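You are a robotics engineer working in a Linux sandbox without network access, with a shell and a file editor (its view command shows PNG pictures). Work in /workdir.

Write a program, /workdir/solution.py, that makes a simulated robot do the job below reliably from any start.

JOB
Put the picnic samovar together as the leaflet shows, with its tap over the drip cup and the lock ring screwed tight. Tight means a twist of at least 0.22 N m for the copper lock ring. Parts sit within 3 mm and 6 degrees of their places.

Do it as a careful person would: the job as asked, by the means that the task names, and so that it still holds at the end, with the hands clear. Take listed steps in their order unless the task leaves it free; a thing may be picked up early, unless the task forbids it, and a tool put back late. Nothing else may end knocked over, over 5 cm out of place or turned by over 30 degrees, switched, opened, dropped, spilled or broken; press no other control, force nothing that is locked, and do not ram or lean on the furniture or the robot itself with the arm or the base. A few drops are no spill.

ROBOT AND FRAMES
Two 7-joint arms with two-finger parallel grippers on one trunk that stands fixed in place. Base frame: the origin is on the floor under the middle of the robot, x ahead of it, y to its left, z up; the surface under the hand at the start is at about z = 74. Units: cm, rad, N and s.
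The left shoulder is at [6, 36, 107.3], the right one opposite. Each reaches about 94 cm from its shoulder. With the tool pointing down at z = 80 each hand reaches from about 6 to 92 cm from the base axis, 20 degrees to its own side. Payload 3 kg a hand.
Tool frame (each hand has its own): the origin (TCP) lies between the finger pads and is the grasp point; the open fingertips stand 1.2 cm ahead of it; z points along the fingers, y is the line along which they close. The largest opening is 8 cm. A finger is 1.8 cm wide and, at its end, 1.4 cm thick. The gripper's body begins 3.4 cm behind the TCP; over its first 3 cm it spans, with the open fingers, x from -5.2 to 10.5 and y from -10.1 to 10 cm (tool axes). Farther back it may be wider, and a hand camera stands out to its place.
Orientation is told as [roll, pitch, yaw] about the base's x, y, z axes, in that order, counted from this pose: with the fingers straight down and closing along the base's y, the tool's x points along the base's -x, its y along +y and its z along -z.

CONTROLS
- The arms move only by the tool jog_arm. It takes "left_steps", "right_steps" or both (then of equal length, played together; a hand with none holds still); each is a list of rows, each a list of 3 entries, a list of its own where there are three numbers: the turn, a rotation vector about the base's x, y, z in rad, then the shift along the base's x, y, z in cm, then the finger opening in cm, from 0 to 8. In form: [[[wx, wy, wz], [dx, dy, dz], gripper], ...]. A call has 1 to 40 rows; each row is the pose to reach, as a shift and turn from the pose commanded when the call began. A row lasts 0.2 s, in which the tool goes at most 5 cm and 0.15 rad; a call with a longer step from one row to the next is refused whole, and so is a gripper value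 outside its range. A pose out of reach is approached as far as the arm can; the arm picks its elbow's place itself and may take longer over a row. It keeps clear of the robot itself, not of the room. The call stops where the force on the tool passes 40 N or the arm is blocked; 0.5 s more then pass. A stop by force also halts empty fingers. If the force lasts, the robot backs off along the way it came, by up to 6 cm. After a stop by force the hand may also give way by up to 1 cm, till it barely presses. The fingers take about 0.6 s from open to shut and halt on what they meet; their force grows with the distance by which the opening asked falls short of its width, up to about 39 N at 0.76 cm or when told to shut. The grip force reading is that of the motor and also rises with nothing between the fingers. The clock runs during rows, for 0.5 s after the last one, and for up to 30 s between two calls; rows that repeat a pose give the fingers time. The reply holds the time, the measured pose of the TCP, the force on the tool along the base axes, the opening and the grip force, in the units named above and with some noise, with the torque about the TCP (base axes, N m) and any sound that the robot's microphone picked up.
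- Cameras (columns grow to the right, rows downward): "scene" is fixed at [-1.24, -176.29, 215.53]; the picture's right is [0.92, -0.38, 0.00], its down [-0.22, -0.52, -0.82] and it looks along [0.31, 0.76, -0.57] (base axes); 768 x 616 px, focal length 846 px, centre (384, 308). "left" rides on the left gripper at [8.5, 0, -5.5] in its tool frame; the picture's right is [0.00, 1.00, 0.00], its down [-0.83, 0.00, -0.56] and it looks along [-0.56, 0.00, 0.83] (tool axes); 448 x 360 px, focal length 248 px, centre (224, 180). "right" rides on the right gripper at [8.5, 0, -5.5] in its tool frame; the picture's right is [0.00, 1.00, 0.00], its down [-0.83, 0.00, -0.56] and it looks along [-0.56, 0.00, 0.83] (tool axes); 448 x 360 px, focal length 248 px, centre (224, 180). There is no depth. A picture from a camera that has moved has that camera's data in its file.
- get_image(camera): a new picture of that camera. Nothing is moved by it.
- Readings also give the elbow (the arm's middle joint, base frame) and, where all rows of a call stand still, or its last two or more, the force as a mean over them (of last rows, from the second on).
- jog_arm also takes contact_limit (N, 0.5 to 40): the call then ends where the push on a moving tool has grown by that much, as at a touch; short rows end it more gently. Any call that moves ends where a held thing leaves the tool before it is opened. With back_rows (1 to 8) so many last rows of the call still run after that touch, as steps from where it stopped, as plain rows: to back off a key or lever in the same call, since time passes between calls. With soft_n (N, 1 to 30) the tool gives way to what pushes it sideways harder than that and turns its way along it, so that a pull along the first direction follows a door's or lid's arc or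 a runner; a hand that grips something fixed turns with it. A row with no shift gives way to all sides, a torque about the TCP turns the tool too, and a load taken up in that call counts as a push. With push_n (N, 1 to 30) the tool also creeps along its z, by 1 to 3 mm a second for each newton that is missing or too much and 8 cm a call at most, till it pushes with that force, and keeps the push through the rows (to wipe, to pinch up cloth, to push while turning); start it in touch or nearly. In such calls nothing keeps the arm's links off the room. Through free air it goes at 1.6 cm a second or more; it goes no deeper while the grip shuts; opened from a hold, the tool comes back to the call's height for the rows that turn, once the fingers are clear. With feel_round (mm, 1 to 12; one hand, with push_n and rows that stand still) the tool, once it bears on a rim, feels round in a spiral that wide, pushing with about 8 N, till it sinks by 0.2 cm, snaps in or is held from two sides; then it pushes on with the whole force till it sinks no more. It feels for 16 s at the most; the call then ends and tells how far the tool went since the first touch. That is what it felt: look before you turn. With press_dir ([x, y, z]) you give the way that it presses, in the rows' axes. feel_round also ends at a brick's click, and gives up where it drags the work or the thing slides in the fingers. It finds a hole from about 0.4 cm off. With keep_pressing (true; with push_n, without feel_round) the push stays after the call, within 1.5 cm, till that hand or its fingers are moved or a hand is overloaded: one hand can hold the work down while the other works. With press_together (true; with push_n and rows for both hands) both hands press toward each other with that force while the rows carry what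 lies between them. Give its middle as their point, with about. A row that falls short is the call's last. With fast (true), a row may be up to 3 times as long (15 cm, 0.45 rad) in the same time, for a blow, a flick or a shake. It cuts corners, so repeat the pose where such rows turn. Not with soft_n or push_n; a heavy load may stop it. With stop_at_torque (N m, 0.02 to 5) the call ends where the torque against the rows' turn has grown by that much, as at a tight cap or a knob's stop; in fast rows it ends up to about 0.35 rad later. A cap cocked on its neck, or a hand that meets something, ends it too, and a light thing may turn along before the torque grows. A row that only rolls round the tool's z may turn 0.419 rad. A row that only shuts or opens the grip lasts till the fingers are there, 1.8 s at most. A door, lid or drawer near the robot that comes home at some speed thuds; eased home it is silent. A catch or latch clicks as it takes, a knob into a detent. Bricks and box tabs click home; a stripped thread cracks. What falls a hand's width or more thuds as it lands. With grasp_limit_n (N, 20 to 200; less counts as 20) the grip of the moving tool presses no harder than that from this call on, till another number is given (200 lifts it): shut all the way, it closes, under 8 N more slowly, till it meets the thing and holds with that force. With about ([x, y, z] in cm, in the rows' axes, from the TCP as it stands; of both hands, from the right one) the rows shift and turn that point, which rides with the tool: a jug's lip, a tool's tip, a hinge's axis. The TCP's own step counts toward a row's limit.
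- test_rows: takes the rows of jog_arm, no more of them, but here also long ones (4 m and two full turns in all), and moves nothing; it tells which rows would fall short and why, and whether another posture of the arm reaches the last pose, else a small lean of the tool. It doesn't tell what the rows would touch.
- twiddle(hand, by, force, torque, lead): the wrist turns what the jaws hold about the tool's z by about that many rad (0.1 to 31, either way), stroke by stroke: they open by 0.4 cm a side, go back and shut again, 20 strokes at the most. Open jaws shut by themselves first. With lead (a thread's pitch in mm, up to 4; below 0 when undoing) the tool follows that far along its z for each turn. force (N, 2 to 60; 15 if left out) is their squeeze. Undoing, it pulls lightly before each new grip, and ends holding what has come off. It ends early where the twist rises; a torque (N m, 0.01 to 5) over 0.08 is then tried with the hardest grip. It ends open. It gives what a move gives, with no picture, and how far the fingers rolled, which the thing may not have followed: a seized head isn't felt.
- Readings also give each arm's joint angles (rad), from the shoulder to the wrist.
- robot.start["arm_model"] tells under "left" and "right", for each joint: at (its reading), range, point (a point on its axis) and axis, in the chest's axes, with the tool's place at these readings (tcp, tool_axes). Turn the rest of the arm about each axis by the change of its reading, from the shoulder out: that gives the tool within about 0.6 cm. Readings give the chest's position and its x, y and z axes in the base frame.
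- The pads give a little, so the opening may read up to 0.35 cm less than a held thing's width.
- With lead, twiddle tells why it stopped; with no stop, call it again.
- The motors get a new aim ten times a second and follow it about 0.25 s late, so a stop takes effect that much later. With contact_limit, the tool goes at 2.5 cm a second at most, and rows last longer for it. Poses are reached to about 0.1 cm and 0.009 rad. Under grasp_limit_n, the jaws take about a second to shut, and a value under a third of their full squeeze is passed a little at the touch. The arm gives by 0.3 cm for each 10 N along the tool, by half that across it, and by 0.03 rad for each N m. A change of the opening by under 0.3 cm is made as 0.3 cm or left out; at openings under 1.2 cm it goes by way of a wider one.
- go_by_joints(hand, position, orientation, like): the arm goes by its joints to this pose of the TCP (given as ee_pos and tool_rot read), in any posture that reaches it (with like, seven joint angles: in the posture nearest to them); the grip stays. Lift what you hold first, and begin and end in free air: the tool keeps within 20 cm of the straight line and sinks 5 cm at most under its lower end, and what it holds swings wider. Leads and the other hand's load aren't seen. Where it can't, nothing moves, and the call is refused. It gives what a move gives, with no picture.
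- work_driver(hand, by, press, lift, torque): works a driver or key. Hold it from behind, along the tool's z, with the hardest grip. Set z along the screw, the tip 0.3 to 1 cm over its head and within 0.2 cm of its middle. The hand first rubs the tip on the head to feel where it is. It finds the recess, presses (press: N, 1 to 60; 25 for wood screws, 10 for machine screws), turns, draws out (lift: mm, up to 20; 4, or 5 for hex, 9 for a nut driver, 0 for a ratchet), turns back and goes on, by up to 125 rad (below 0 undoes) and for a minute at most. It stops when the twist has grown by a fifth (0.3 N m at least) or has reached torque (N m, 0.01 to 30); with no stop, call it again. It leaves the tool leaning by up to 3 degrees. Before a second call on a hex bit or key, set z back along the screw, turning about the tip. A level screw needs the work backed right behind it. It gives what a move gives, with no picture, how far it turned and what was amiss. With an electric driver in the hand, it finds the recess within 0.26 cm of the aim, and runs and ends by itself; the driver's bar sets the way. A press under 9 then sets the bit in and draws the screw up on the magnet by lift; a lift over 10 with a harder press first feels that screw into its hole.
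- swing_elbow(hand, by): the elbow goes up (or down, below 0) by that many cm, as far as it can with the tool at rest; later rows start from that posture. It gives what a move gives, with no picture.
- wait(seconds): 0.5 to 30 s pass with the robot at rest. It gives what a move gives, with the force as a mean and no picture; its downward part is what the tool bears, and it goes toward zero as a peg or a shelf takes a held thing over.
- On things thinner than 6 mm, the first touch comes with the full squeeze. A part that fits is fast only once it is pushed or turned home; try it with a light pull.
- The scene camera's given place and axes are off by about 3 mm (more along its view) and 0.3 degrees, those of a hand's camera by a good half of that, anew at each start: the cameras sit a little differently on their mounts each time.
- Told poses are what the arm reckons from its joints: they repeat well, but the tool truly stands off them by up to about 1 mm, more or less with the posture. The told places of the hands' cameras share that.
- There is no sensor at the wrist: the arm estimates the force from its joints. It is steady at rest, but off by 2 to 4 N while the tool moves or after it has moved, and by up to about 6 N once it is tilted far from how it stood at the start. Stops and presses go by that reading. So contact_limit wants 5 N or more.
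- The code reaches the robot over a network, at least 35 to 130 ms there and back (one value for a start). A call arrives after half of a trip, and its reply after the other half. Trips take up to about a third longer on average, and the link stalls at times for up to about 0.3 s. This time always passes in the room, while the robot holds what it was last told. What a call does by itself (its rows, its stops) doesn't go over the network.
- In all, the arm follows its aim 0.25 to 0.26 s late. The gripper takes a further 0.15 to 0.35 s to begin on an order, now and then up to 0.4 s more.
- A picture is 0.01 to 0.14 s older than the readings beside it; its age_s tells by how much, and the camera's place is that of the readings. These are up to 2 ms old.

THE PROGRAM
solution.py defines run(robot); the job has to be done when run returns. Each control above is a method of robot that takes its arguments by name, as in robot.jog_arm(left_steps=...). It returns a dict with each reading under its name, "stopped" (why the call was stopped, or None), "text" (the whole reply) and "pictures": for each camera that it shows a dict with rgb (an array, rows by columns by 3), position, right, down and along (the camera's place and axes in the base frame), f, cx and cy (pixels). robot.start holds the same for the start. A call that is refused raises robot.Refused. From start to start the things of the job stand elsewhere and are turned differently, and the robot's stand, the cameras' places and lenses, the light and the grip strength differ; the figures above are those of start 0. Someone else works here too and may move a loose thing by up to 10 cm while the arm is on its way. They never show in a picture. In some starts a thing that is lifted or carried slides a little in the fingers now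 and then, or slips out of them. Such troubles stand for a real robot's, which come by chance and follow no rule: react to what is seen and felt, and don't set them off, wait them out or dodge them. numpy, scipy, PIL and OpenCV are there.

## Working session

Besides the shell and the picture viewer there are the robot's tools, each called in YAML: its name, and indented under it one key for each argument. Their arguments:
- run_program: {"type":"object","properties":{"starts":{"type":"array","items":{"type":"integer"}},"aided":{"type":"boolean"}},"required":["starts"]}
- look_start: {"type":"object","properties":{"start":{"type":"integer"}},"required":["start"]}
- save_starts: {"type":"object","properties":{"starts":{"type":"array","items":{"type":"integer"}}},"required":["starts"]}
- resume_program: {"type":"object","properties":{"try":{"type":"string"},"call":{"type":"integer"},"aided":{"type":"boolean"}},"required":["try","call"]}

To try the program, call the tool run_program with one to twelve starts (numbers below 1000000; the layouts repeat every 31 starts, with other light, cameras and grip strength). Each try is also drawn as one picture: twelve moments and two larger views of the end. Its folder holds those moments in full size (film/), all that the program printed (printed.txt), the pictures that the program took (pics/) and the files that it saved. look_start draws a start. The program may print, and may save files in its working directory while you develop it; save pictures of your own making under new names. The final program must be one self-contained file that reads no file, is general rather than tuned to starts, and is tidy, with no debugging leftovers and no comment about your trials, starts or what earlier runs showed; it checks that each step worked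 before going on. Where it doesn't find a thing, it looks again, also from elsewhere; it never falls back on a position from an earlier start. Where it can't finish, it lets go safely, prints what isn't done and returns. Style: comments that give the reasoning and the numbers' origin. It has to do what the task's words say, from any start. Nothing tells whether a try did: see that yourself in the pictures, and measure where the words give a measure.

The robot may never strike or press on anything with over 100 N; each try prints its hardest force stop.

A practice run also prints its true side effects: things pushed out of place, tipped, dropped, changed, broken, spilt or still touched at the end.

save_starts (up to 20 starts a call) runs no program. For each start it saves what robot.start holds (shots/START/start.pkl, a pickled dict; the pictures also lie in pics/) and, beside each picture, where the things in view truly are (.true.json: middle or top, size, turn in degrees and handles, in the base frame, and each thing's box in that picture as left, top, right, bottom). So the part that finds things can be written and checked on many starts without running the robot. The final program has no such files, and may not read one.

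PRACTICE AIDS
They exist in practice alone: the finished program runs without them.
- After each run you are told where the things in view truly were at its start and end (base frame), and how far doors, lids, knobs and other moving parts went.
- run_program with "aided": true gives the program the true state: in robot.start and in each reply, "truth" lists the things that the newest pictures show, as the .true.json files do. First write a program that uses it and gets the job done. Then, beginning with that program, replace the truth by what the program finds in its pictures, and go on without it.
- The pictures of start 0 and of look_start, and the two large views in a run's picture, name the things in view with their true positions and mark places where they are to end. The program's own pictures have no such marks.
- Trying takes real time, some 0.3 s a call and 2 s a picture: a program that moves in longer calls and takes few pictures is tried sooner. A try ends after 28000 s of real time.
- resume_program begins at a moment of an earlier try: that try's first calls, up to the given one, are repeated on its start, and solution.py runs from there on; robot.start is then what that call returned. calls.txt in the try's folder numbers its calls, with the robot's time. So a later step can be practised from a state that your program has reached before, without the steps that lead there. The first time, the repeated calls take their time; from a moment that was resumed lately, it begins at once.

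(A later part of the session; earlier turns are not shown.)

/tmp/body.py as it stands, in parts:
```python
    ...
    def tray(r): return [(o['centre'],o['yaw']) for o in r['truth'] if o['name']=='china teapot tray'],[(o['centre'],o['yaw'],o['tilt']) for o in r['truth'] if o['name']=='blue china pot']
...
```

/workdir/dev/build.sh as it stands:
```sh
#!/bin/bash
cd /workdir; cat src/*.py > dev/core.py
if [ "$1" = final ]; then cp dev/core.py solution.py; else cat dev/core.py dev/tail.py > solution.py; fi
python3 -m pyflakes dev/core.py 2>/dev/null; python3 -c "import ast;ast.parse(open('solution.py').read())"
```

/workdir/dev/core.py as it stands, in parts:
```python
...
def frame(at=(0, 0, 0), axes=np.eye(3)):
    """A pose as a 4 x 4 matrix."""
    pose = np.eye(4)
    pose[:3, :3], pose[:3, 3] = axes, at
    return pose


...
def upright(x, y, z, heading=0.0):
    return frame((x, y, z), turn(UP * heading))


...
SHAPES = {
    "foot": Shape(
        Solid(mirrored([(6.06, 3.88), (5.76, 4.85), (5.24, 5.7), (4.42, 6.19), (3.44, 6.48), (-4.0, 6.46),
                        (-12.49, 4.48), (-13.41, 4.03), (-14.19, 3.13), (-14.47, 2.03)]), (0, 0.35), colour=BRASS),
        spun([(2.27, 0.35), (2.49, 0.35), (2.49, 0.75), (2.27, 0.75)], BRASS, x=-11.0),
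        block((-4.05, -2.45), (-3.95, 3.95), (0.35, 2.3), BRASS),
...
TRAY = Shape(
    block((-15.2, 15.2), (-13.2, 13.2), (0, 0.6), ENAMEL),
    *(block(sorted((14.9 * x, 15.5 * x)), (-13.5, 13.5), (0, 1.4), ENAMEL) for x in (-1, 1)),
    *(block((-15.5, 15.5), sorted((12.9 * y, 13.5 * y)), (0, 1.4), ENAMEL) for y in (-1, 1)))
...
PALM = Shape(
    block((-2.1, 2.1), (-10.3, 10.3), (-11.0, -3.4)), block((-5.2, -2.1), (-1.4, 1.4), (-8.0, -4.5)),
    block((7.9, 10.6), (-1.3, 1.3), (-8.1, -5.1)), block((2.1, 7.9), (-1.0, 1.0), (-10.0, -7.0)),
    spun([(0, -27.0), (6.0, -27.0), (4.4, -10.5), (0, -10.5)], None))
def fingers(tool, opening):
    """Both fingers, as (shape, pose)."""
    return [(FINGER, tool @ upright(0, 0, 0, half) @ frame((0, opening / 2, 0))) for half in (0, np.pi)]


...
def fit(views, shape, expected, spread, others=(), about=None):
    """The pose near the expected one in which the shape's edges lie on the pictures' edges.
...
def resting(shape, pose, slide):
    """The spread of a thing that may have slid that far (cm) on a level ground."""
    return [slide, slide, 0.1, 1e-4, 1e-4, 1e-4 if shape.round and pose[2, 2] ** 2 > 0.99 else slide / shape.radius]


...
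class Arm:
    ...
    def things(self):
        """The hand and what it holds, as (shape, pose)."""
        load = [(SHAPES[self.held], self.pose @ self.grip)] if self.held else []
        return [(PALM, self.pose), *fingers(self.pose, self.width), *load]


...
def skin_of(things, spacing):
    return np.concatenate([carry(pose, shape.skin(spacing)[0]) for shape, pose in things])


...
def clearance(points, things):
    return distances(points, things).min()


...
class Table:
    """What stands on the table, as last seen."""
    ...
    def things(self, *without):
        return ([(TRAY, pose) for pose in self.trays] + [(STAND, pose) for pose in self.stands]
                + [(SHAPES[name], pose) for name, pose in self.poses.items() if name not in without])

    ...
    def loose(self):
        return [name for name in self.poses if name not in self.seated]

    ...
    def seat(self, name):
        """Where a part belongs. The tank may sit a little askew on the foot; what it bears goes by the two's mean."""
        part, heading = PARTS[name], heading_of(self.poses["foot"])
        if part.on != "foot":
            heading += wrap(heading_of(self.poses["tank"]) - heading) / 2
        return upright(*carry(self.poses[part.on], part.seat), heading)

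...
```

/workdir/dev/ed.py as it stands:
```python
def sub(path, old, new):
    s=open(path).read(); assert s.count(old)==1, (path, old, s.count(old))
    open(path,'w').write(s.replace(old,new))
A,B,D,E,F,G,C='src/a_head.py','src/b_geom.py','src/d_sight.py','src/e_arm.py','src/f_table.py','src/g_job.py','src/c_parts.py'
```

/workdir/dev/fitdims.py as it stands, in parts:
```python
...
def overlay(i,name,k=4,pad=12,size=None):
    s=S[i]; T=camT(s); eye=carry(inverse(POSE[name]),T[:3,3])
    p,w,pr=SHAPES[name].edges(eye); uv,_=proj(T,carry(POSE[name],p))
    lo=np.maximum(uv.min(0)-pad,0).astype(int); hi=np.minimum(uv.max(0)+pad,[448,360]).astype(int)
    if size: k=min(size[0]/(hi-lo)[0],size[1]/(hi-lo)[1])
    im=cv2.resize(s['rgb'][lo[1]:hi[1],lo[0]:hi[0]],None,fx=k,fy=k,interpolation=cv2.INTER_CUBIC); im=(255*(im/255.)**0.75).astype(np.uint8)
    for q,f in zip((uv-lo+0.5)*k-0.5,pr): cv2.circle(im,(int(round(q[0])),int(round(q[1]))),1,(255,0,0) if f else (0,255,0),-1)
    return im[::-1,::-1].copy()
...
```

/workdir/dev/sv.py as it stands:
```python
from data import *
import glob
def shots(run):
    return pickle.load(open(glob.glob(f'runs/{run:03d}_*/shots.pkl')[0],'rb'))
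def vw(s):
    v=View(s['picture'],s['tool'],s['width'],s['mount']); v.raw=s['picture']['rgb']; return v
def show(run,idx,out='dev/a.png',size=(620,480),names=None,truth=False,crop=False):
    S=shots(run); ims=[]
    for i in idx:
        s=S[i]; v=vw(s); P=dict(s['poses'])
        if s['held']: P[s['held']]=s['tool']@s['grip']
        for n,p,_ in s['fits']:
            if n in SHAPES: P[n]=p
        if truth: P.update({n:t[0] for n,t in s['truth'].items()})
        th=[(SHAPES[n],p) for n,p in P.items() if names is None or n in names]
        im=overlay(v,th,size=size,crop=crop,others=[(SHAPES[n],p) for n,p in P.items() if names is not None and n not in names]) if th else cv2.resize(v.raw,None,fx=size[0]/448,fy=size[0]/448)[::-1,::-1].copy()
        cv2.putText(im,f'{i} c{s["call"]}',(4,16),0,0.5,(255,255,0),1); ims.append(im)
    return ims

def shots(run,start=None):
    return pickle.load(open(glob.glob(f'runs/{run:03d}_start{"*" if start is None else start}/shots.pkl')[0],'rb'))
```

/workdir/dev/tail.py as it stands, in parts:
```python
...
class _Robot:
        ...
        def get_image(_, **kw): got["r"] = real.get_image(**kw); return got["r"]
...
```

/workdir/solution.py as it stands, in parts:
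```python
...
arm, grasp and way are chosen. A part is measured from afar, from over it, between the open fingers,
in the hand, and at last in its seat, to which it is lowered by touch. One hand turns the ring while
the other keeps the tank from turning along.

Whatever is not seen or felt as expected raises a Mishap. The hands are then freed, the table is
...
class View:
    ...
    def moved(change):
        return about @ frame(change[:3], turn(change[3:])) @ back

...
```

```bash
cd /workdir && sed -n '/^\[20[2-9]/,/^\[25[0-9]/p' runs/089_start116/log.txt | cut -c1-230 | head -110
cat > dev/tfar.py <<'E'
import sys; sys.path.insert(0,'dev')
from sv import *
ims=[]
for st in (116,150,151,152):
    S=shots(89,st); first=next(s for s in S if s.get('far'))['poses']
    for i,s in enumerate(S):
        if not s.get('far'): continue
        v=vw(s); T=Table(); T.poses,T.seated,T.trays,T.stands=s['poses'],s['seated'],s['trays'],s['stands']
        p,w=s['hands'][0]; hand=[(PALM,p),*fingers(p,w)]; out=[]
        for n in T.seated[1:]:
            seen=fit([v],SHAPES[n],first[n],resting(SHAPES[n],first[n],0.25),T.things()+hand)
            if seen.share>0.7: out.append(f'{n}:{seen.support:.2f}')
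        # parts imagined on empty places of the tray that is being picked from
        rng=np.random.default_rng(i); tray=min(T.trays,key=lambda t:abs(t[1,3]-p[1,3])); more=[]
        for n in ('pot','cover','tank','crown','grate'):
            for _ in range(30):
                q=tray@upright(*rng.uniform(-10,10,2),0.6,0)
                if clearance(skin_of([(SHAPES[n],q)],1.0),[t for t in T.things()+hand if t[0] is not TRAY])>1.5:
                    seen=fit([v],SHAPES[n],q,resting(SHAPES[n],q,0.25),T.things()+hand)
                    if seen.share>0.7: more.append(f'{n}:{seen.support:.2f}'); break
        print(st,i,*out,'|',*more)
        if st==116: ims.append(overlay(v,[(SHAPES[n],T.poses[n]) for n in T.loose()],size=(620,498),crop=False,others=hand))
ims+= [np.zeros_like(ims[0])]*(-len(ims)%3)
cv2.imwrite('dev/a.png',np.vstack([np.hstack(ims[k:k+3]) for k in range(0,len(ims),3)])[:,:,::-1])
E
python3 dev/tfar.py
```

```text
[202   352]   jog_ r 13  [83.39, -48.14, 83.36] [0.0, -0.096, -0.258] F [0.9, -0.1, 1.8] w 7.5 0.0  
[203   354]   jog_ r 2  [83.4, -48.13, 83.56] [-0.004, -0.099, -0.265] F [0.6, -1.3, 1.2] w 7.5 0.1  
[204   354]   look 50 right
[204   354]     fit lid [50] s0.35 sup 0.78 sh 1.00 n339 [ 83.24 -48.01  74.71] h0.0 t0.0 d[-0.18  0.13  0.11] 
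[205   356]   jog_ r 10 {'contact_limit': 8} [83.41, -48.2, 80.85] [0.004, -0.106, -0.262] F [-0.8, 0.6, 3.0] w 7.5 0.1 stopped in row 8 (right hand): the force on the tool changed by as much as was asked; the commanded pose now l
[205   356] FREE_HANDS
[206   357]   jog_ l 2  [46.03, 40.03, 105.03] [0.0, 0.002, 0.002] F [0.6, 1.4, -0.2] w 8.0 0.0  
[207   359]   jog_ r 8  [83.27, -48.08, 92.8] [0.002, -0.106, -0.26] F [-1.3, 1.6, 1.5] w 7.5 0.0  
[207   359] TAKE_STOCK
[207   359] SURVEY
[208   360]   jog_ r 1  [83.34, -48.11, 94.99] [0.002, -0.103, -0.26] F [-0.7, 1.0, 3.0] w 7.5 0.1  
[209   363]   jog_ r 8  [60.08, -32.05, 103.93] [-0.001, 0.002, -0.004] F [-0.5, 0.0, 0.5] w 8.0 0.1  
[210   365]   jog_ r 2  [59.91, -31.97, 104.09] [-0.002, 0.002, 0.005] F [1.0, -0.5, 1.9] w 8.0 0.0  
[211   365]   look 51 right
[212   366]   jog_ l 5  [59.96, 29.93, 104.0] [0.002, 0.003, 0.002] F [-0.3, 0.3, -0.1] w 8.0 0.1  
[213   367]   jog_ l 2  [60.02, 30.1, 104.02] [0.0, 0.002, 0.002] F [-0.5, 0.5, -0.8] w 8.0 0.0  
[214   367]   look 52 left
[215   369]   jog_ r 5  [45.99, -40.01, 104.99] [0.002, -0.006, -0.003] F [-0.7, -0.3, 1.8] w 8.0 0.1  
[216   370]   jog_ r 2  [46.03, -39.99, 104.99] [0.0, -0.002, -0.004] F [0.3, 0.7, 1.1] w 8.0 0.1  
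[217   372]   jog_ l 8  [60.08, 1.0, 103.97] [0.004, -0.004, -0.004] F [1.7, 0.9, -0.1] w 8.0 0.2  
[218   373]   jog_ l 2  [59.94, 0.95, 104.0] [0.0, -0.004, -0.003] F [1.1, 0.3, 0.2] w 8.0 0.0  
[219   373]   look 53 left
[219   373]     search ? 51 0.58 [ 73.57 -42.97  74.09] h-173.6 t0.0
[219   373]     search ? 52 0.73 [74.16 21.53 73.95] h177.3 t0.0
[219   373]     search ? 53 0.59 [74.21 21.53 74.  ] h177.5 t0.0
[219   373]     fit tray [51, 52, 53] s0.4 sup 0.59 sh 1.00 n2322 [74.18 21.54 73.98] h-2.6 t0.0 d[ 0.02  0.02 -0.02] 
[219   373]     fit tray [51, 52, 53] s0.4 sup 0.53 sh 1.00 n1527 [ 73.6  -42.95  73.98] h6.4 t0.0 d[ 0.   -0.05 -0.02] 
[219   373]     fit tray [51, 52, 53] s0.4 sup 0.53 sh 1.00 n1525 [ 73.59 -42.95  74.  ] h-173.6 t0.0 d[ 0.02  0.02 -0.09] 
[219   373]     fit tray [51, 52, 53] s0.4 sup 0.60 sh 1.00 n2323 [74.18 21.54 73.98] h177.3 t0.0 d[0.02 0.01 0.02] 
[219   373]     fit tray [51, 52, 53] s0.4 sup 0.60 sh 1.00 n2323 [74.18 21.54 73.98] h177.4 t0.0 d[-0.03  0.01 -0.02] 
[219   373]     fit stack [51, 52, 53] s0.4 sup 0.50 sh 1.00 n4168 [75.21 -0.97 74.09] h14.3 t0.0 d[ 0.08 -0.08  0.09] 
[219   373]     fit lid [51, 52, 53] s0.2 sup 0.72 sh 0.99 n354 [ 83.36 -48.14  74.58] h0.0 t0.0 d[ 0.11 -0.13 -0.02] 
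[219   373]     fit pot [51, 52, 53] s0.2 sup 0.09 sh 1.00 n603 [ 76.68 -36.65  74.66] h4.9 t0.0 d[0.25 0.09 0.06] 
[219   373]     fit ring [51, 52, 53] s0.2 sup 0.90 sh 1.00 n354 [64.26 28.85 74.59] h-0.0 t0.0 d[ 0.02  0.01 -0.01] 
[219   373]     fit cover [51, 52, 53] s0.2 sup 0.71 sh 1.00 n127 [ 65.01 -51.54  74.62] h-0.0 t0.0 d[-0.01 -0.05  0.02] 
[219   373]     fit crown [51, 52, 53] s0.2 sup 0.71 sh 1.00 n309 [ 73.6  -51.19  74.63] h-0.0 t0.0 d[-0.   -0.03  0.03] 
[219   373]     search pot 51 0.47 [ 83.43 -38.61  74.6 ] h0.7 t0.0
[219   373]     fit pot [51, 52, 53] s0.2 sup 0.52 sh 1.00 n674 [ 83.35 -38.61  74.64] h1.0 t0.0 d[-0.07 -0.01  0.04] 
[219   373]     search pot 53 0.48 [ 83.26 -38.54  74.69] h-117.1 t0.0
[219   373]     fit pot [51, 52, 53] s0.2 sup 0.45 sh 1.00 n610 [ 83.29 -38.55  74.69] h-117.3 t0.0 d[ 0.03 -0.    0.01] 
[219   373] STUDY lid
[220   385]   jog_ r 11  [83.29, -48.13, 93.01] [-0.002, 0.004, -1.094] F [-0.2, 0.6, 0.6] w 8.0 0.1  
[221   386]   jog_ r 3  [83.45, -48.12, 90.39] [-0.002, 0.002, -1.101] F [0.3, 0.5, 0.5] w 8.0 0.0  
[222   386]   look 54 right
[223   389]   jog_ r 10  [83.34, -48.13, 90.37] [0.003, -0.002, 0.005] F [0.0, -1.1, 2.8] w 8.0 0.2  
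[224   390]   jog_ r 2  [83.33, -48.15, 90.38] [0.004, -0.002, 0.002] F [-0.3, -0.7, 2.6] w 8.0 0.1  
[225   390]   look 55 right
[226   393]   jog_ r 10  [83.44, -48.17, 90.33] [-0.005, 0.007, 1.093] F [-0.5, -0.4, 0.5] w 8.0 0.1  
[227   394]   jog_ r 2  [83.3, -48.1, 90.38] [-0.003, -0.001, 1.099] F [-2.4, -0.2, 0.8] w 8.0 0.0  
[228   394]   look 56 right
[228   394]     fit lid [54, 55, 56] s0.25 sup 0.86 sh 0.99 n997 [ 83.28 -48.    74.69] h0.0 t0.2 d[-0.07  0.14  0.09] 
[228   394]     fit lid [54, 55, 56] s0.25 sup 0.86 sh 0.99 n999 [ 83.28 -48.    74.69] h22.9 t0.2 d[ 0.03  0.01 -0.09] 
[228   394]     fit lid [54, 55, 56] s0.25 sup 0.47 sh 0.99 n954 [ 83.34 -48.    75.08] h-82.1 t9.0 d[ 0.1 -0.  -0.2] 
[228   394]     fit lid [54, 55, 56] s0.25 sup 0.53 sh 1.00 n1011 [ 83.19 -48.17  74.79] h-29.4 t5.8 d[ 0.15  0.38 -0.5 ] 
[228   394]     fit lid [54, 55, 56] s0.25 sup 0.45 sh 0.99 n974 [ 83.31 -47.96  75.16] h-58.8 t7.6 d[ 0.12  0.05 -0.39] 
[228   394]     fit lid [54, 55, 56] s0.25 sup 0.47 sh 0.99 n1007 [ 83.23 -48.02  74.88] h-126.3 t2.1 d[ 0.34  0.02 -1.12] 
[228   394]     fit lid [54, 55, 56] s0.25 sup 0.30 sh 0.94 n893 [ 83.51 -48.61  75.56] h-64.4 t24.2 d[ 0.08 -0.07 -0.42] 
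[228   394]     fit lid [54, 55, 56] s0.25 sup 0.29 sh 0.92 n1078 [ 82.7  -48.37  77.01] h-169.8 t178.7 d[-0.07 -0.01  0.05] 
[228   394]     fit lid [54, 55, 56] s0.25 sup 0.29 sh 0.96 n1065 [ 82.43 -48.35  77.32] h-18.2 t163.0 d[-0.02 -0.07 -0.09] 
[228   394]     fit lid [54, 55, 56] s0.25 sup 0.86 sh 0.99 n1000 [ 83.28 -48.    74.69] h24.2 t0.2 d[-0.01 -0.03 -0.05] 
[228   394]     fit lid [54, 55, 56] s0.25 sup 0.59 sh 1.00 n1017 [ 83.2  -48.05  74.71] h63.2 t3.2 d[ 0.43  0.09 -0.42] 
[228   394]     fit lid [54, 55, 56] s0.25 sup 0.42 sh 0.99 n948 [ 83.32 -48.    75.17] h-124.5 t10.6 d[ 0.08  0.08 -0.54] 
[228   394]     fit lid [54, 55, 56] s0.25 sup 0.35 sh 1.00 n997 [ 83.02 -48.6   75.45] h55.6 t15.7 d[ 0.05  0.   -0.4 ] 
[228   394]     fit lid [54, 55, 56] s0.25 sup 0.40 sh 0.99 n1005 [ 83.04 -47.87  75.71] h-30.0 t7.8 d[ 0.32 -0.01 -0.57] 
[228   394]     fit lid [54, 55, 56] s0.25 sup 0.38 sh 0.99 n942 [ 83.31 -47.99  75.39] h48.4 t14.8 d[ 0.21 -0.26 -0.67] 
[228   394]     fit lid [54, 55, 56] s0.25 sup 0.29 sh 0.94 n1121 [ 83.21 -48.12  77.02] h-2.8 t172.1 d[-0.   -0.1  -0.09] 
[228   394]     fit lid [54, 55, 56] s0.25 sup 0.29 sh 0.99 n947 [ 83.23 -47.91  76.81] h164.0 t22.9 d[ 0.01 -0.03 -0.06] 
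[228   394] STUDIED lid [ 83.28 -48.    74.6 ] h22.9 t0.0 20s TRUE None
[228   394] STUDY pot
[229   403]   jog_ l 11  [45.95, 39.96, 105.0] [-0.007, 0.0, 0.002] F [1.4, -1.0, -0.2] w 8.0 0.1  
[230   404]   jog_ l 2  [46.02, 40.1, 105.05] [-0.004, 0.003, 0.003] F [1.4, -1.0, -0.8] w 8.0 0.1  
[231   408]   jog_ r 19  [83.36, -38.38, 91.21] [0.004, -0.003, -1.099] F [-0.9, 0.3, -0.2] w 8.0 0.0  
[232   409]   jog_ r 2  [83.36, -38.32, 91.31] [-0.002, 0.0, -1.098] F [1.0, -0.8, 0.7] w 8.0 0.0  
[233   409]   look 57 right
[234   412]   jog_ r 10  [83.36, -38.4, 91.22] [0.002, 0.0, 0.0] F [-0.7, 0.1, -0.1] w 8.0 0.0  
[235   413]   jog_ r 2  [83.28, -38.25, 91.3] [0.004, 0.0, -0.003] F [-1.1, 1.3, -0.7] w 8.0 0.0  
[236   413]   look 58 right
[237   415]   jog_ r 10  [83.36, -38.35, 91.21] [-0.002, 0.003, 1.105] F [0.0, -1.2, 0.5] w 8.0 0.3  
[238   416]   jog_ r 2  [83.38, -38.29, 91.24] [0.0, -0.003, 1.096] F [0.3, -0.9, 0.1] w 8.0 0.2  
[239   416]   look 59 right
[239   416]     fit pot [57, 58, 59] s0.25 sup 0.58 sh 1.00 n1263 [ 83.37 -38.52  74.72] h0.7 t0.2 d[0.02 0.09 0.12] 
[239   416]     fit pot [57, 58, 59] s0.25 sup 0.58 sh 1.00 n1262 [ 83.36 -38.53  74.72] h0.7 t0.4 d[-0.04 -0.08  0.35] 
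[239   416]     fit pot [57, 58, 59] s0.25 sup 0.45 sh 1.00 n1263 [ 83.36 -38.53  74.71] h-179.9 t0.7 d[-0.04 -0.25  0.24] 
[239   416]     fit pot [57, 58, 59] s0.25 sup 0.39 sh 1.00 n1047 [ 82.99 -38.46  80.6 ] h-3.5 t172.7 d[-0.27  0.02  0.46] 
[239   416]     fit pot [57, 58, 59] s0.25 sup 0.41 sh 0.98 n1034 [ 83.35 -38.63  80.83] h-44.9 t177.0 d[0.03 0.07 0.07] 
[239   416]     fit pot [57, 58, 59] s0.25 sup 0.42 sh 1.00 n1268 [ 83.37 -38.55  74.73] h-23.8 t0.6 d[-0.25  0.08  0.27] 
[239   416]     fit pot [57, 58, 59] s0.25 sup 0.39 sh 1.00 n1253 [ 83.65 -38.03  74.5 ] h2.6 t8.7 d[-0.35 -0.6  -0.03] 
[239   416]     fit pot [57, 58, 59] s0.25 sup 0.42 sh 1.00 n1268 [ 83.39 -38.53  74.72] h155.8 t0.4 d[-0.07 -0.05 -0.07] 
[239   416]     fit pot [57, 58, 59] s0.25 sup 0.44 sh 1.00 n1259 [ 83.38 -38.76  74.93] h0.7 t2.9 d[ 0.23  0.43 -0.37] 
[239   416]     fit pot [57, 58, 59] s0.25 sup 0.58 sh 1.00 n1261 [ 83.35 -38.54  74.72] h0.7 t0.6 d[ 0.08  0.11 -0.19] 
[239   416]     fit pot [57, 58, 59] s0.25 sup 0.40 sh 1.00 n1266 [ 83.5  -38.38  74.69] h-179.4 t1.9 d[-0.16 -0.32  0.1 ] 
[239   416]     fit pot [57, 58, 59] s0.25 sup 0.38 sh 1.00 n1068 [ 83.39 -38.43  80.7 ] h-77.6 t176.7 d[ 0.05 -0.12  0.39] 
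[239   416]     fit pot [57, 58, 59] s0.25 sup 0.42 sh 1.00 n1269 [ 83.36 -38.55  74.73] h-24.0 t0.6 d[-0.14 -0.1   0.12] 
[239   416]     fit pot [57, 58, 59] s0.25 sup 0.38 sh 0.99 n1023 [ 83.28 -38.71  80.78] h-55.5 t174.9 d[-0.07  0.05  0.19] 
[239   416]     fit pot [57, 58, 59] s0.25 sup 0.40 sh 1.00 n1259 [ 83.47 -38.49  74.71] h154.7 t0.8 d[-0.16 -0.28  0.22] 
[239   416]     fit pot [57, 58, 59] s0.25 sup 0.42 sh 1.00 n1267 [ 83.36 -38.5   74.71] h-155.5 t0.7 d[ 0.06 -0.19  0.16] 
[239   416]     fit pot [57, 58, 59] s0.25 sup 0.38 sh 1.00 n1090 [ 83.51 -38.51  80.81] h-2.6 t177.8 d[ 0.09 -0.09  0.13] 
[239   416]     fit pot* [57, 58, 59] s0.1 sup 0.46 sh 1.00 n1261 [ 83.37 -38.54  74.72] h-179.9 t0.5 d[-0.   -0.02 -0.  ] 
[239   416]     fit pot* [57, 58, 59] s0.1 sup 0.42 sh 1.00 n1270 [ 83.36 -38.52  74.72] h-146.5 t0.5 d[-0.01  0.   -0.  ] 
[239   416]     fit pot* [57, 58, 59] s0.1 sup 0.41 sh 1.00 n1264 [ 83.37 -38.54  74.72] h-120.5 t0.5 d[-0.01 -0.01 -0.  ] 
[239   416]     fit pot* [57, 58, 59] s0.1 sup 0.41 sh 1.00 n1270 [ 83.37 -38.53  74.72] h-88.3 t0.6 d[-0.01 -0.01 -0.  ] 
[239   416]     fit pot* [57, 58, 59] s0.1 sup 0.41 sh 1.00 n1268 [ 83.37 -38.53  74.72] h-61.2 t0.5 d[-0.01 -0.01 -0.  ] 
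[239   416]     fit pot* [57, 58, 59] s0.1 sup 0.42 sh 1.00 n1247 [ 83.37 -38.54  74.73] h-28.1 t0.5 d[-0.01 -0.01  0.  ] 
[239   416]     fit pot* [57, 58, 59] s0.1 sup 0.57 sh 1.00 n1263 [ 83.37 -38.52  74.72] h0.8 t0.4 d[-0.01 -0.   -0.01] 
[239   416]     fit pot* [57, 58, 59] s0.1 sup 0.43 sh 1.00 n1262 [ 83.37 -38.53  74.72] h29.9 t0.6 d[-0.01 -0.   -0.  ] 
[239   416]     fit pot* [57, 58, 59] s0.1 sup 0.41 sh 1.00 n1254 [ 83.38 -38.54  74.72] h61.5 t0.4 d[ 0.   -0.01 -0.  ] 
[239   416]     fit pot* [57, 58, 59] s0.1 sup 0.42 sh 1.00 n1265 [ 83.38 -38.53  74.72] h91.1 t0.5 d[ 0.   -0.01 -0.01] 
[239   416]     fit pot* [57, 58, 59] s0.1 sup 0.42 sh 1.00 n1258 [ 83.37 -38.53  74.72] h120.2 t0.5 d[-0.   -0.01 -0.  ] 
[239   416]     fit pot* [57, 58, 59] s0.1 sup 0.42 sh 1.00 n1268 [ 83.36 -38.54  74.72] h148.9 t0.5 d[-0.01 -0.01  0.  ] 
[239   416] STUDIED pot [ 83.37 -38.52  74.6 ] h0.7 t0.0 33s TRUE None
116 6 |
116 17 | cover:0.08 crown:0.08
116 24 cup:0.04 | cover:0.17
116 31 cup:0.09 drawer:0.02 |
116 38 cup:0.03 drawer:0.03 grate:0.11 | pot:0.13 cover:0.05 crown:0.07 grate:0.09
116 45 grate:0.02 tank:0.10 | pot:0.01 cover:0.00 tank:0.07 crown:0.01 grate:0.01
116 63 drawer:0.05 grate:0.00 key:0.26 | pot:0.10 cover:0.04 tank:0.07 crown:0.08 grate:0.09
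116 83 drawer:0.03 grate:0.01 key:0.23 | pot:0.07 cover:0.11 crown:0.08 grate:0.12
116 90 cup:0.01 drawer:0.02 grate:0.01 key:0.34 | pot:0.01 cover:0.03 crown:0.03 grate:0.08
150 6 | cover:0.12 grate:0.12
150 11 | cover:0.08 crown:0.12 grate:0.11
150 18 cup:0.03 | grate:0.20
150 25 cup:0.08 drawer:0.02 |
150 32 cup:0.09 drawer:0.04 grate:0.10 | pot:0.12 cover:0.01 crown:0.07 grate:0.09
150 39 drawer:0.03 grate:0.05 | pot:0.06 cover:0.03 tank:0.13 crown:0.08 grate:0.02
150 47 cup:0.03 drawer:0.16 grate:0.03 key:0.30 | pot:0.09 cover:0.20 tank:0.09 crown:0.09 grate:0.03
150 67 cup:0.01 drawer:0.03 grate:0.03 lid:0.10 key:0.32 | pot:0.03 cover:0.10 crown:0.04 grate:0.02
150 74 cup:0.01 drawer:0.04 grate:0.02 ring:0.06 key:0.31 | pot:0.04 cover:0.07 crown:0.01 grate:0.08
151 6 | pot:0.07 cover:0.10 crown:0.14 grate:0.19
151 11 | pot:0.10 cover:0.07 crown:0.14 grate:0.07
151 18 cup:0.06 |
151 25 cup:0.04 drawer:0.00 |
151 32 cup:0.04 drawer:0.01 grate:0.03 | pot:0.09 cover:0.04 crown:0.04 grate:0.05
151 39 grate:0.04 tank:0.06 | pot:0.03 cover:0.02 tank:0.08 crown:0.02 grate:0.01
151 47 cup:0.05 drawer:0.12 grate:0.02 key:0.24 | pot:0.11 cover:0.08 crown:0.07 grate:0.07
151 63 cup:0.03 drawer:0.06 grate:0.01 key:0.34 | pot:0.08 cover:0.10 crown:0.04 grate:0.09
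151 71 cup:0.02 grate:0.02 key:0.32 |
151 95 cup:0.03 drawer:0.04 grate:0.03 key:0.26 | pot:0.06 cover:0.05 crown:0.08 grate:0.06
151 102 cup:0.02 drawer:0.04 grate:0.03 ring:0.05 key:0.35 | pot:0.06 cover:0.07 crown:0.03 grate:0.07
152 6 | cover:0.05 grate:0.09
152 11 | pot:0.12 cover:0.06 crown:0.09 grate:0.12
152 18 cup:0.02 | grate:0.10
152 25 drawer:0.00 |
152 32 cup:0.04 drawer:0.01 grate:0.06 | pot:0.08 cover:0.07 crown:0.07 grate:0.05
152 39 drawer:0.00 grate:0.02 | pot:0.01 cover:0.00 tank:0.02 crown:0.01 grate:0.00
152 47 cup:0.01 drawer:0.05 grate:0.00 key:0.14 | pot:0.04 cover:0.13 tank:0.11 crown:0.03 grate:0.07
152 71 drawer:0.01 grate:0.00 key:0.18 | pot:0.06 cover:0.01 crown:0.01 grate:0.05
152 89 cup:0.01 drawer:0.05 grate:0.01 lid:0.11 key:0.24 | pot:0.01 cover:0.01 crown:0.01 grate:0.04
```

View /workdir/dev/a.png

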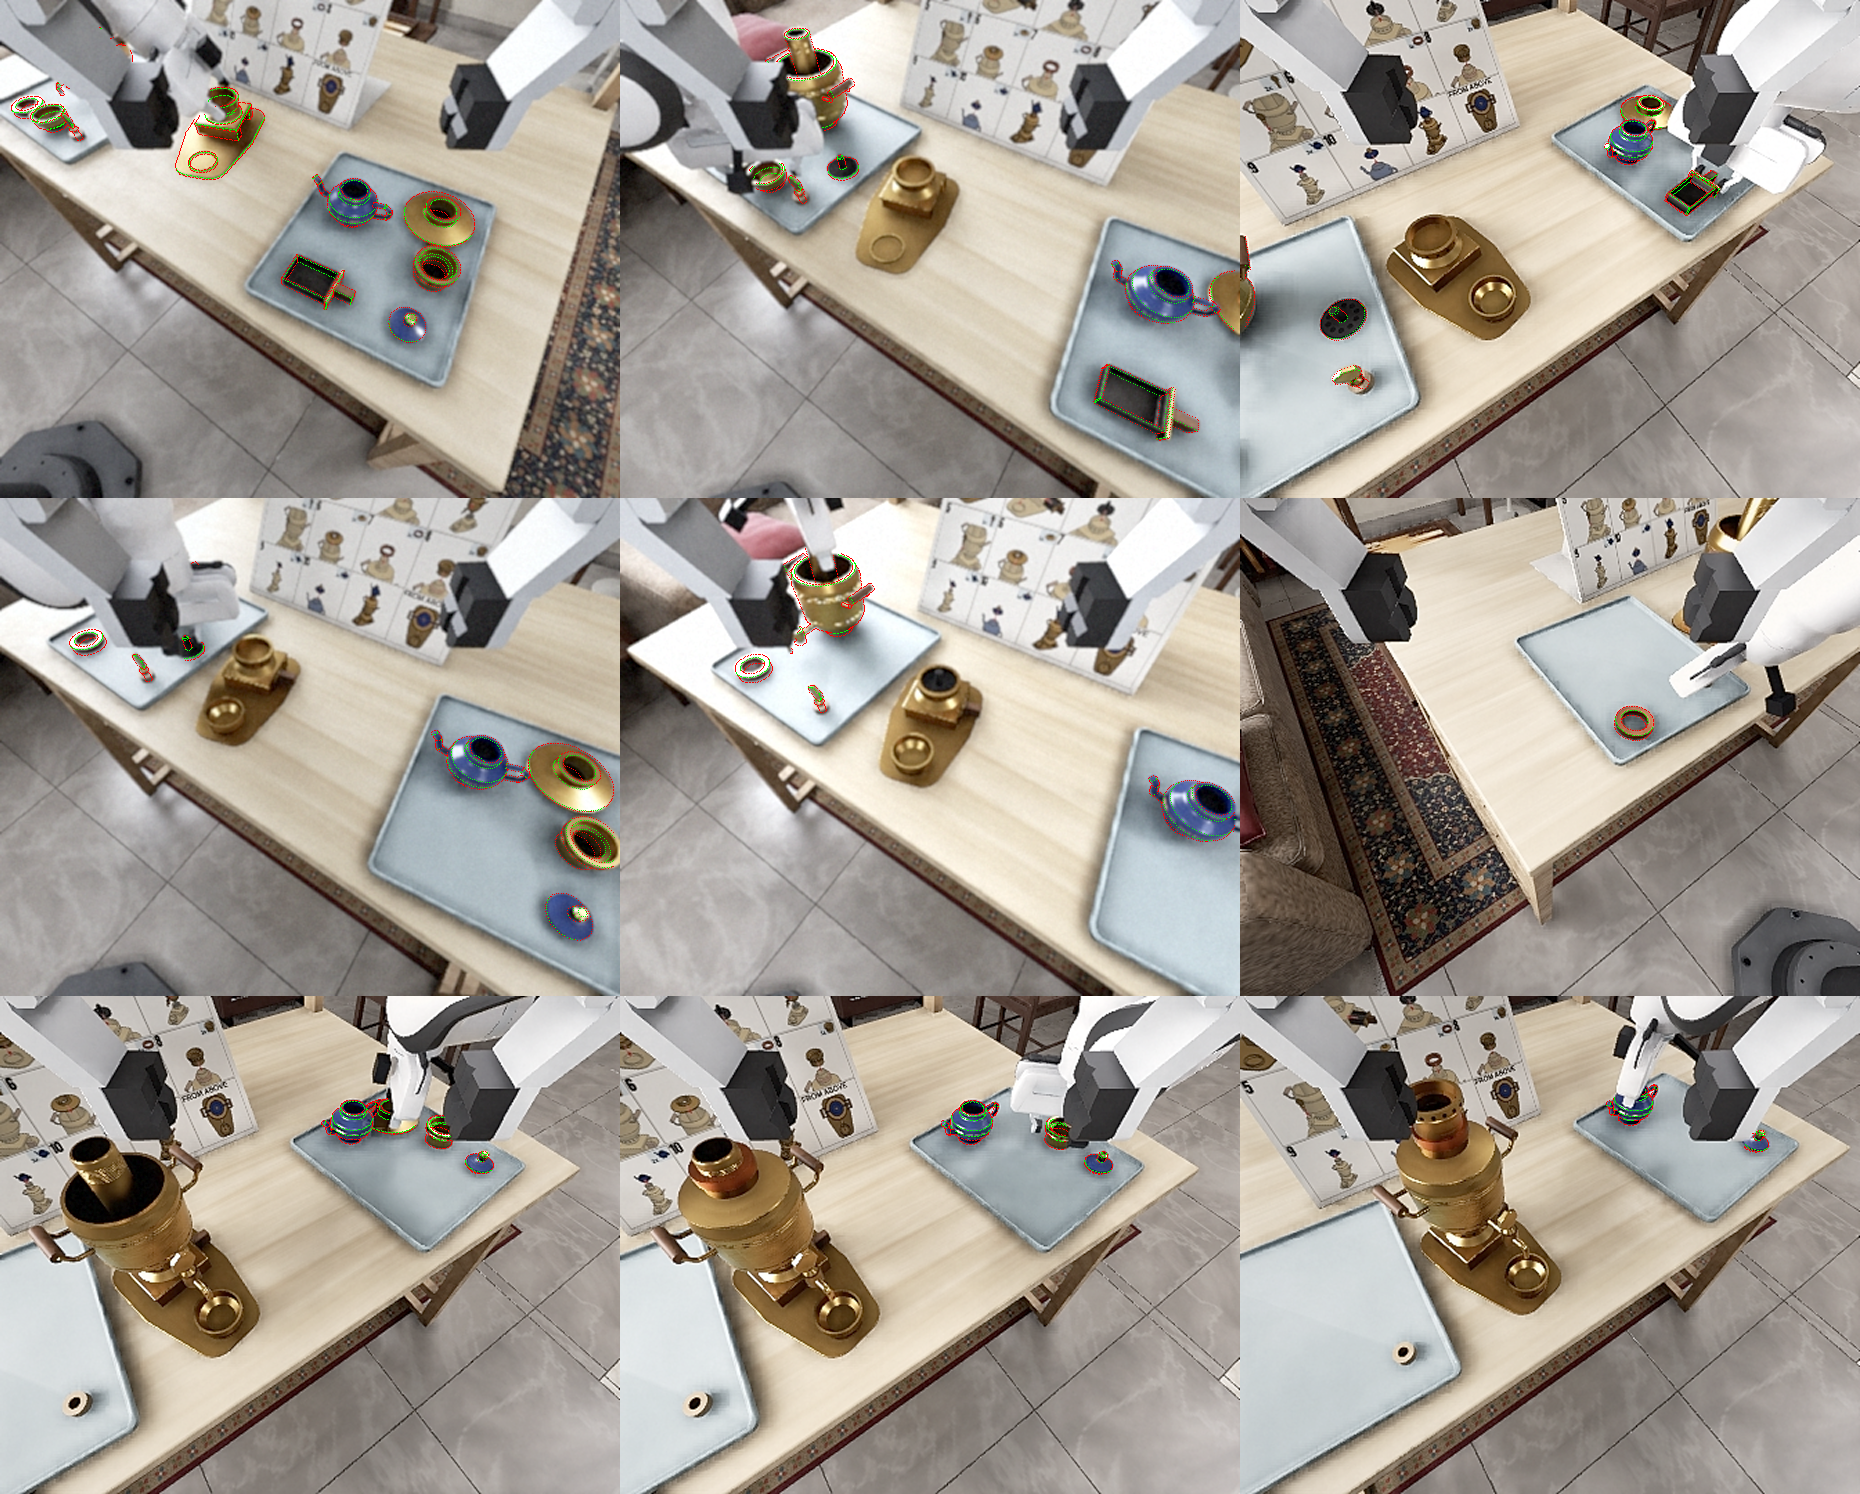

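```bash
cd /workdir && cat > /tmp/body.py <<'E'

_first=_jrun
def _resumed(self):
    T=self.table
    self.robot.get_image(camera='scene')
    T.trays=[upright(74.2,21.5,74,np.radians(-2.6)),upright(73.6,-42.95,74,np.radians(6.4))]
    T.stands=[upright(64.3,13.3,74.6)]
    T.poses={n:t[0] for n,t in _TRUTH.items()}
    T.seated=['foot','cup','drawer','grate','tank','key','lid','ring']
    for n in T.seated[1:]:
        if n not in T.poses: T.poses[n]=T.seat(n)
    T.poses['pot']=upright(76.4,-36.6,74.6,np.radians(6))@frame((0,-0.2,0))
    T.poses.setdefault('crown',upright(73.5,-51.2,74.6)); T.poses.setdefault('cover',upright(65,-51.7,74.6))
    self.tight=True
    _first(self)
_jrun=_resumed
E
cat dev/core.py dev/tail.py /tmp/body.py > solution.py
```

```text
(no output)
```

resume_program:
  try: "086_start116"
  call: 253
  aided: true

```text
start 116: the program ran to its end; ended at 716 s after 133 calls; force stops 0; side effects: none; picture: runs/090_start116/film.png
truly, at the start (base frame, cm): samovar foot middle [78.8, -7.0, 77.0], turned -69.0 degrees; ash drawer middle [63.7, -39.7, 75.6], turned -84.0 degrees; samovar tank middle [78.0, 25.2, 82.5], turned -93.0 degrees; iron grate middle [73.3, 12.9, 76.0], turned -93.0 degrees; samovar ring lid middle [83.3, -48.1, 75.9], turned -84.0 degrees; tap key middle [64.3, 13.3, 77.2], turned -93.0 degrees; brass drip cup middle [64.1, 20.3, 75.9], turned -93.0 degrees; samovar crown middle [73.5, -51.2, 76.1], turned -84.0 degrees; blue china cover middle [65.0, -51.7, 76.1], turned -84.0 degrees; blue china pot middle [76.4, -36.6, 77.5], turned -84.0 degrees; copper lock ring middle [64.2, 28.8, 75.2], turned -93.0 degrees; samovar tank tray middle [74.7, 21.3, 74.9], turned -93.0 degrees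; china teapot tray middle [74.1, -43.1, 74.7], turned -84.0 degrees
truly, at the end (base frame, cm): samovar foot middle [71.1, -2.0, 77.0], turned -75.0 degrees; ash drawer middle [75.7, -3.0, 75.4], turned -75.0 degrees; samovar tank middle [72.4, -1.7, 87.1], turned -78.0 degrees; samovar ring lid middle [75.2, -1.2, 91.2], turned -43.0 degrees; tap key middle [67.0, -2.9, 84.4], turned -77.0 degrees; brass drip cup middle [64.7, -3.8, 75.7], turned -167.0 degrees; samovar crown middle [75.3, -1.0, 95.2], turned -1.0 degrees; blue china cover middle [75.3, -1.0, 102.6], turned -46.0 degrees; blue china pot middle [75.2, -0.9, 98.8], turned -76.0 degrees; copper lock ring middle [75.3, -1.1, 93.1], turned -133.0 degrees; china teapot tray middle [74.1, -43.1, 74.7], turned -84.0 degrees
the pot is not where it was; trying again
calls 133 time 716.0 pictures 37
```

```bash
cd /workdir && sh dev/build.sh final; grep -E "FARWATCH|MISHAP|STUDIED" runs/090_start116/log.txt | cut -c1-170; diff dev/solution_v3.py solution.py; awk 'length>120' solution.py | wc -l; ls runs | sed 's/.*start//' | sort -n | uniq | tr '\n' ' '
```

```text
[ 12   505]     FARWATCH 3 cover:0.71/1.0 pot:0.05/1.0
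[ 39   552] STUDIED pot [ 67.9  -38.29  74.6 ] h3.4 t0.0 35s TRUE (array([ 67.91, -38.4 ,  74.6 ]), 0, 39)
[ 52   590] STUDIED crown [ 73.6  -51.12  74.6 ] h6.0 t0.0 29s TRUE (array([ 73.5, -51.2,  74.6]), 0, 52)
[ 91   653]     FARWATCH 25 cover:0.62/0.8
1489,1490c1489,1491
<         self.site = None    # where the foot was last found to stand well
<         self.tight = False  # whether the lock ring has taken its twist
---
>         self.site = None      # where the foot was last found to stand well
>         self.tight = False    # whether the lock ring has taken its twist
>         self.put_off = set()  # the parts whose taking watch() has already broken off once
1678c1679
<     def astray(self, view, names, least=CHANCE):
---
>     def astray(self, view, names, least=CHANCE, hand=()):
1682c1683
<             seen = fit([view], shape, pose, resting(shape, pose, 0.25), self.table.things(name))
---
>             seen = fit([view], shape, pose, resting(shape, pose, 0.25), [*self.table.things(name), *hand])
1686a1688,1706
>     def watch(self, name, arm):
>         """Has the free hand make sure that a part's neighbours are where they were, before that arm carries it off.
> 
>         A load goes low and round them, so it would sweep along one that has been moved; and from down there the
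>         carrying hand's camera doesn't show the way. 40 cm aside, the free hand is clear of the other arm and sees
>         all between the two. A miss leads to a survey, which is then trusted over this view from afar."""
>         table, watcher = self.table, self.other(arm)
>         near = [other for other in table.loose()  # 35 cm take in a whole tray
>                 if other != name and np.linalg.norm((table.poses[other] - arm.pose)[:2, 3]) < 35]
>         if not near or name in self.put_off:
>             return
>         y = min(max(watcher.sign * place[1] for place in (arm.pose[:3, 3], arm.wrist(arm.pose))) + 40, 52)
>         self.travel(watcher, tool_at((52, watcher.sign * y, TABLE + 36), -0.6 * watcher.sign), opening=8)
>         moved = self.astray(watcher.look(), near, hand=arm.things())
>         self.park(watcher)
>         if moved:
>             self.put_off.add(name)
>             raise Mishap(f"the {moved[0]} is not where it was")
> 
1715c1735,1737
<                 self.grasp(name, plan, max(DOUBTFUL, 0.6 * seen.support))
---
>                 self.close_in(name, plan, max(DOUBTFUL, 0.6 * seen.support))
>                 self.watch(name, plan.arm)
>                 self.grasp(name, plan)
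1719c1741,1742
<     def grasp(self, name, plan, least=DOUBTFUL):
---
>     def close_in(self, name, plan, least=DOUBTFUL):
>         """Lowers the open fingers from over a part till they are round it."""
1734a1758,1761
> 
>     def grasp(self, name, plan):
>         """Shuts the fingers that are round a part, and makes sure by their opening that they hold it."""
>         table, arm = self.table, plan.arm
1891a1919
>             self.close_in(name, plan)
0
0 1 2 3 4 5 6 7 8 9 10 11 12 13 14 15 16 17 18 19 20 21 22 23 24 25 26 27 28 29 30 31 32 33 34 35 36 37 38 39 40 41 42 43 47 49 51 52 53 54 55 56 57 58 59 60 61 62 63 64 65 66 67 68 69 70 71 72 73 74 75 76 77 78 79 80 81 82 83 84 85 86 87 88 89 90 91 92 93 94 95 96 97 98 99 100 101 102 103 104 105 106 107 108 109 110 111 112 113 114 115 116 117 118 119 120 124 125 126 127 128 129 130 131 132 133 134 135 136 137 138 139 140 141 142 150 151 152 163 172 
```

```bash
cd /workdir && python3 - <<'E'
import sys; sys.path.insert(0,'dev')
from ed import *
sub(A,'''in the hand, and at last in its seat, to which it is lowered by touch. One hand turns the ring while
the other keeps the tank from turning along.
''','''in the hand, and at last in its seat, to which it is lowered by touch. Before it is carried off, the
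free hand looks whether its neighbours have been moved. One hand turns the ring while the other keeps
the tank from turning along.
''')
E
sh dev/build.sh final; cp solution.py dev/solution_v4.py; cp -r src dev/src_v4; md5sum solution.py; grep -n "print(\|open(\|pickle\|truth" solution.py
```

```text
c18f3f471fbc23c6e8b9a1558fde3e20  solution.py
1168:    def reopen(self, name):
2124:        self.table.reopen("key")
2159:            table.reopen(PARTS[name].on)
2161:            table.reopen("cup")
2185:                print(f"{mishap}; trying again")
2197:        print(f"Not done: {undone} ({trouble})")
```

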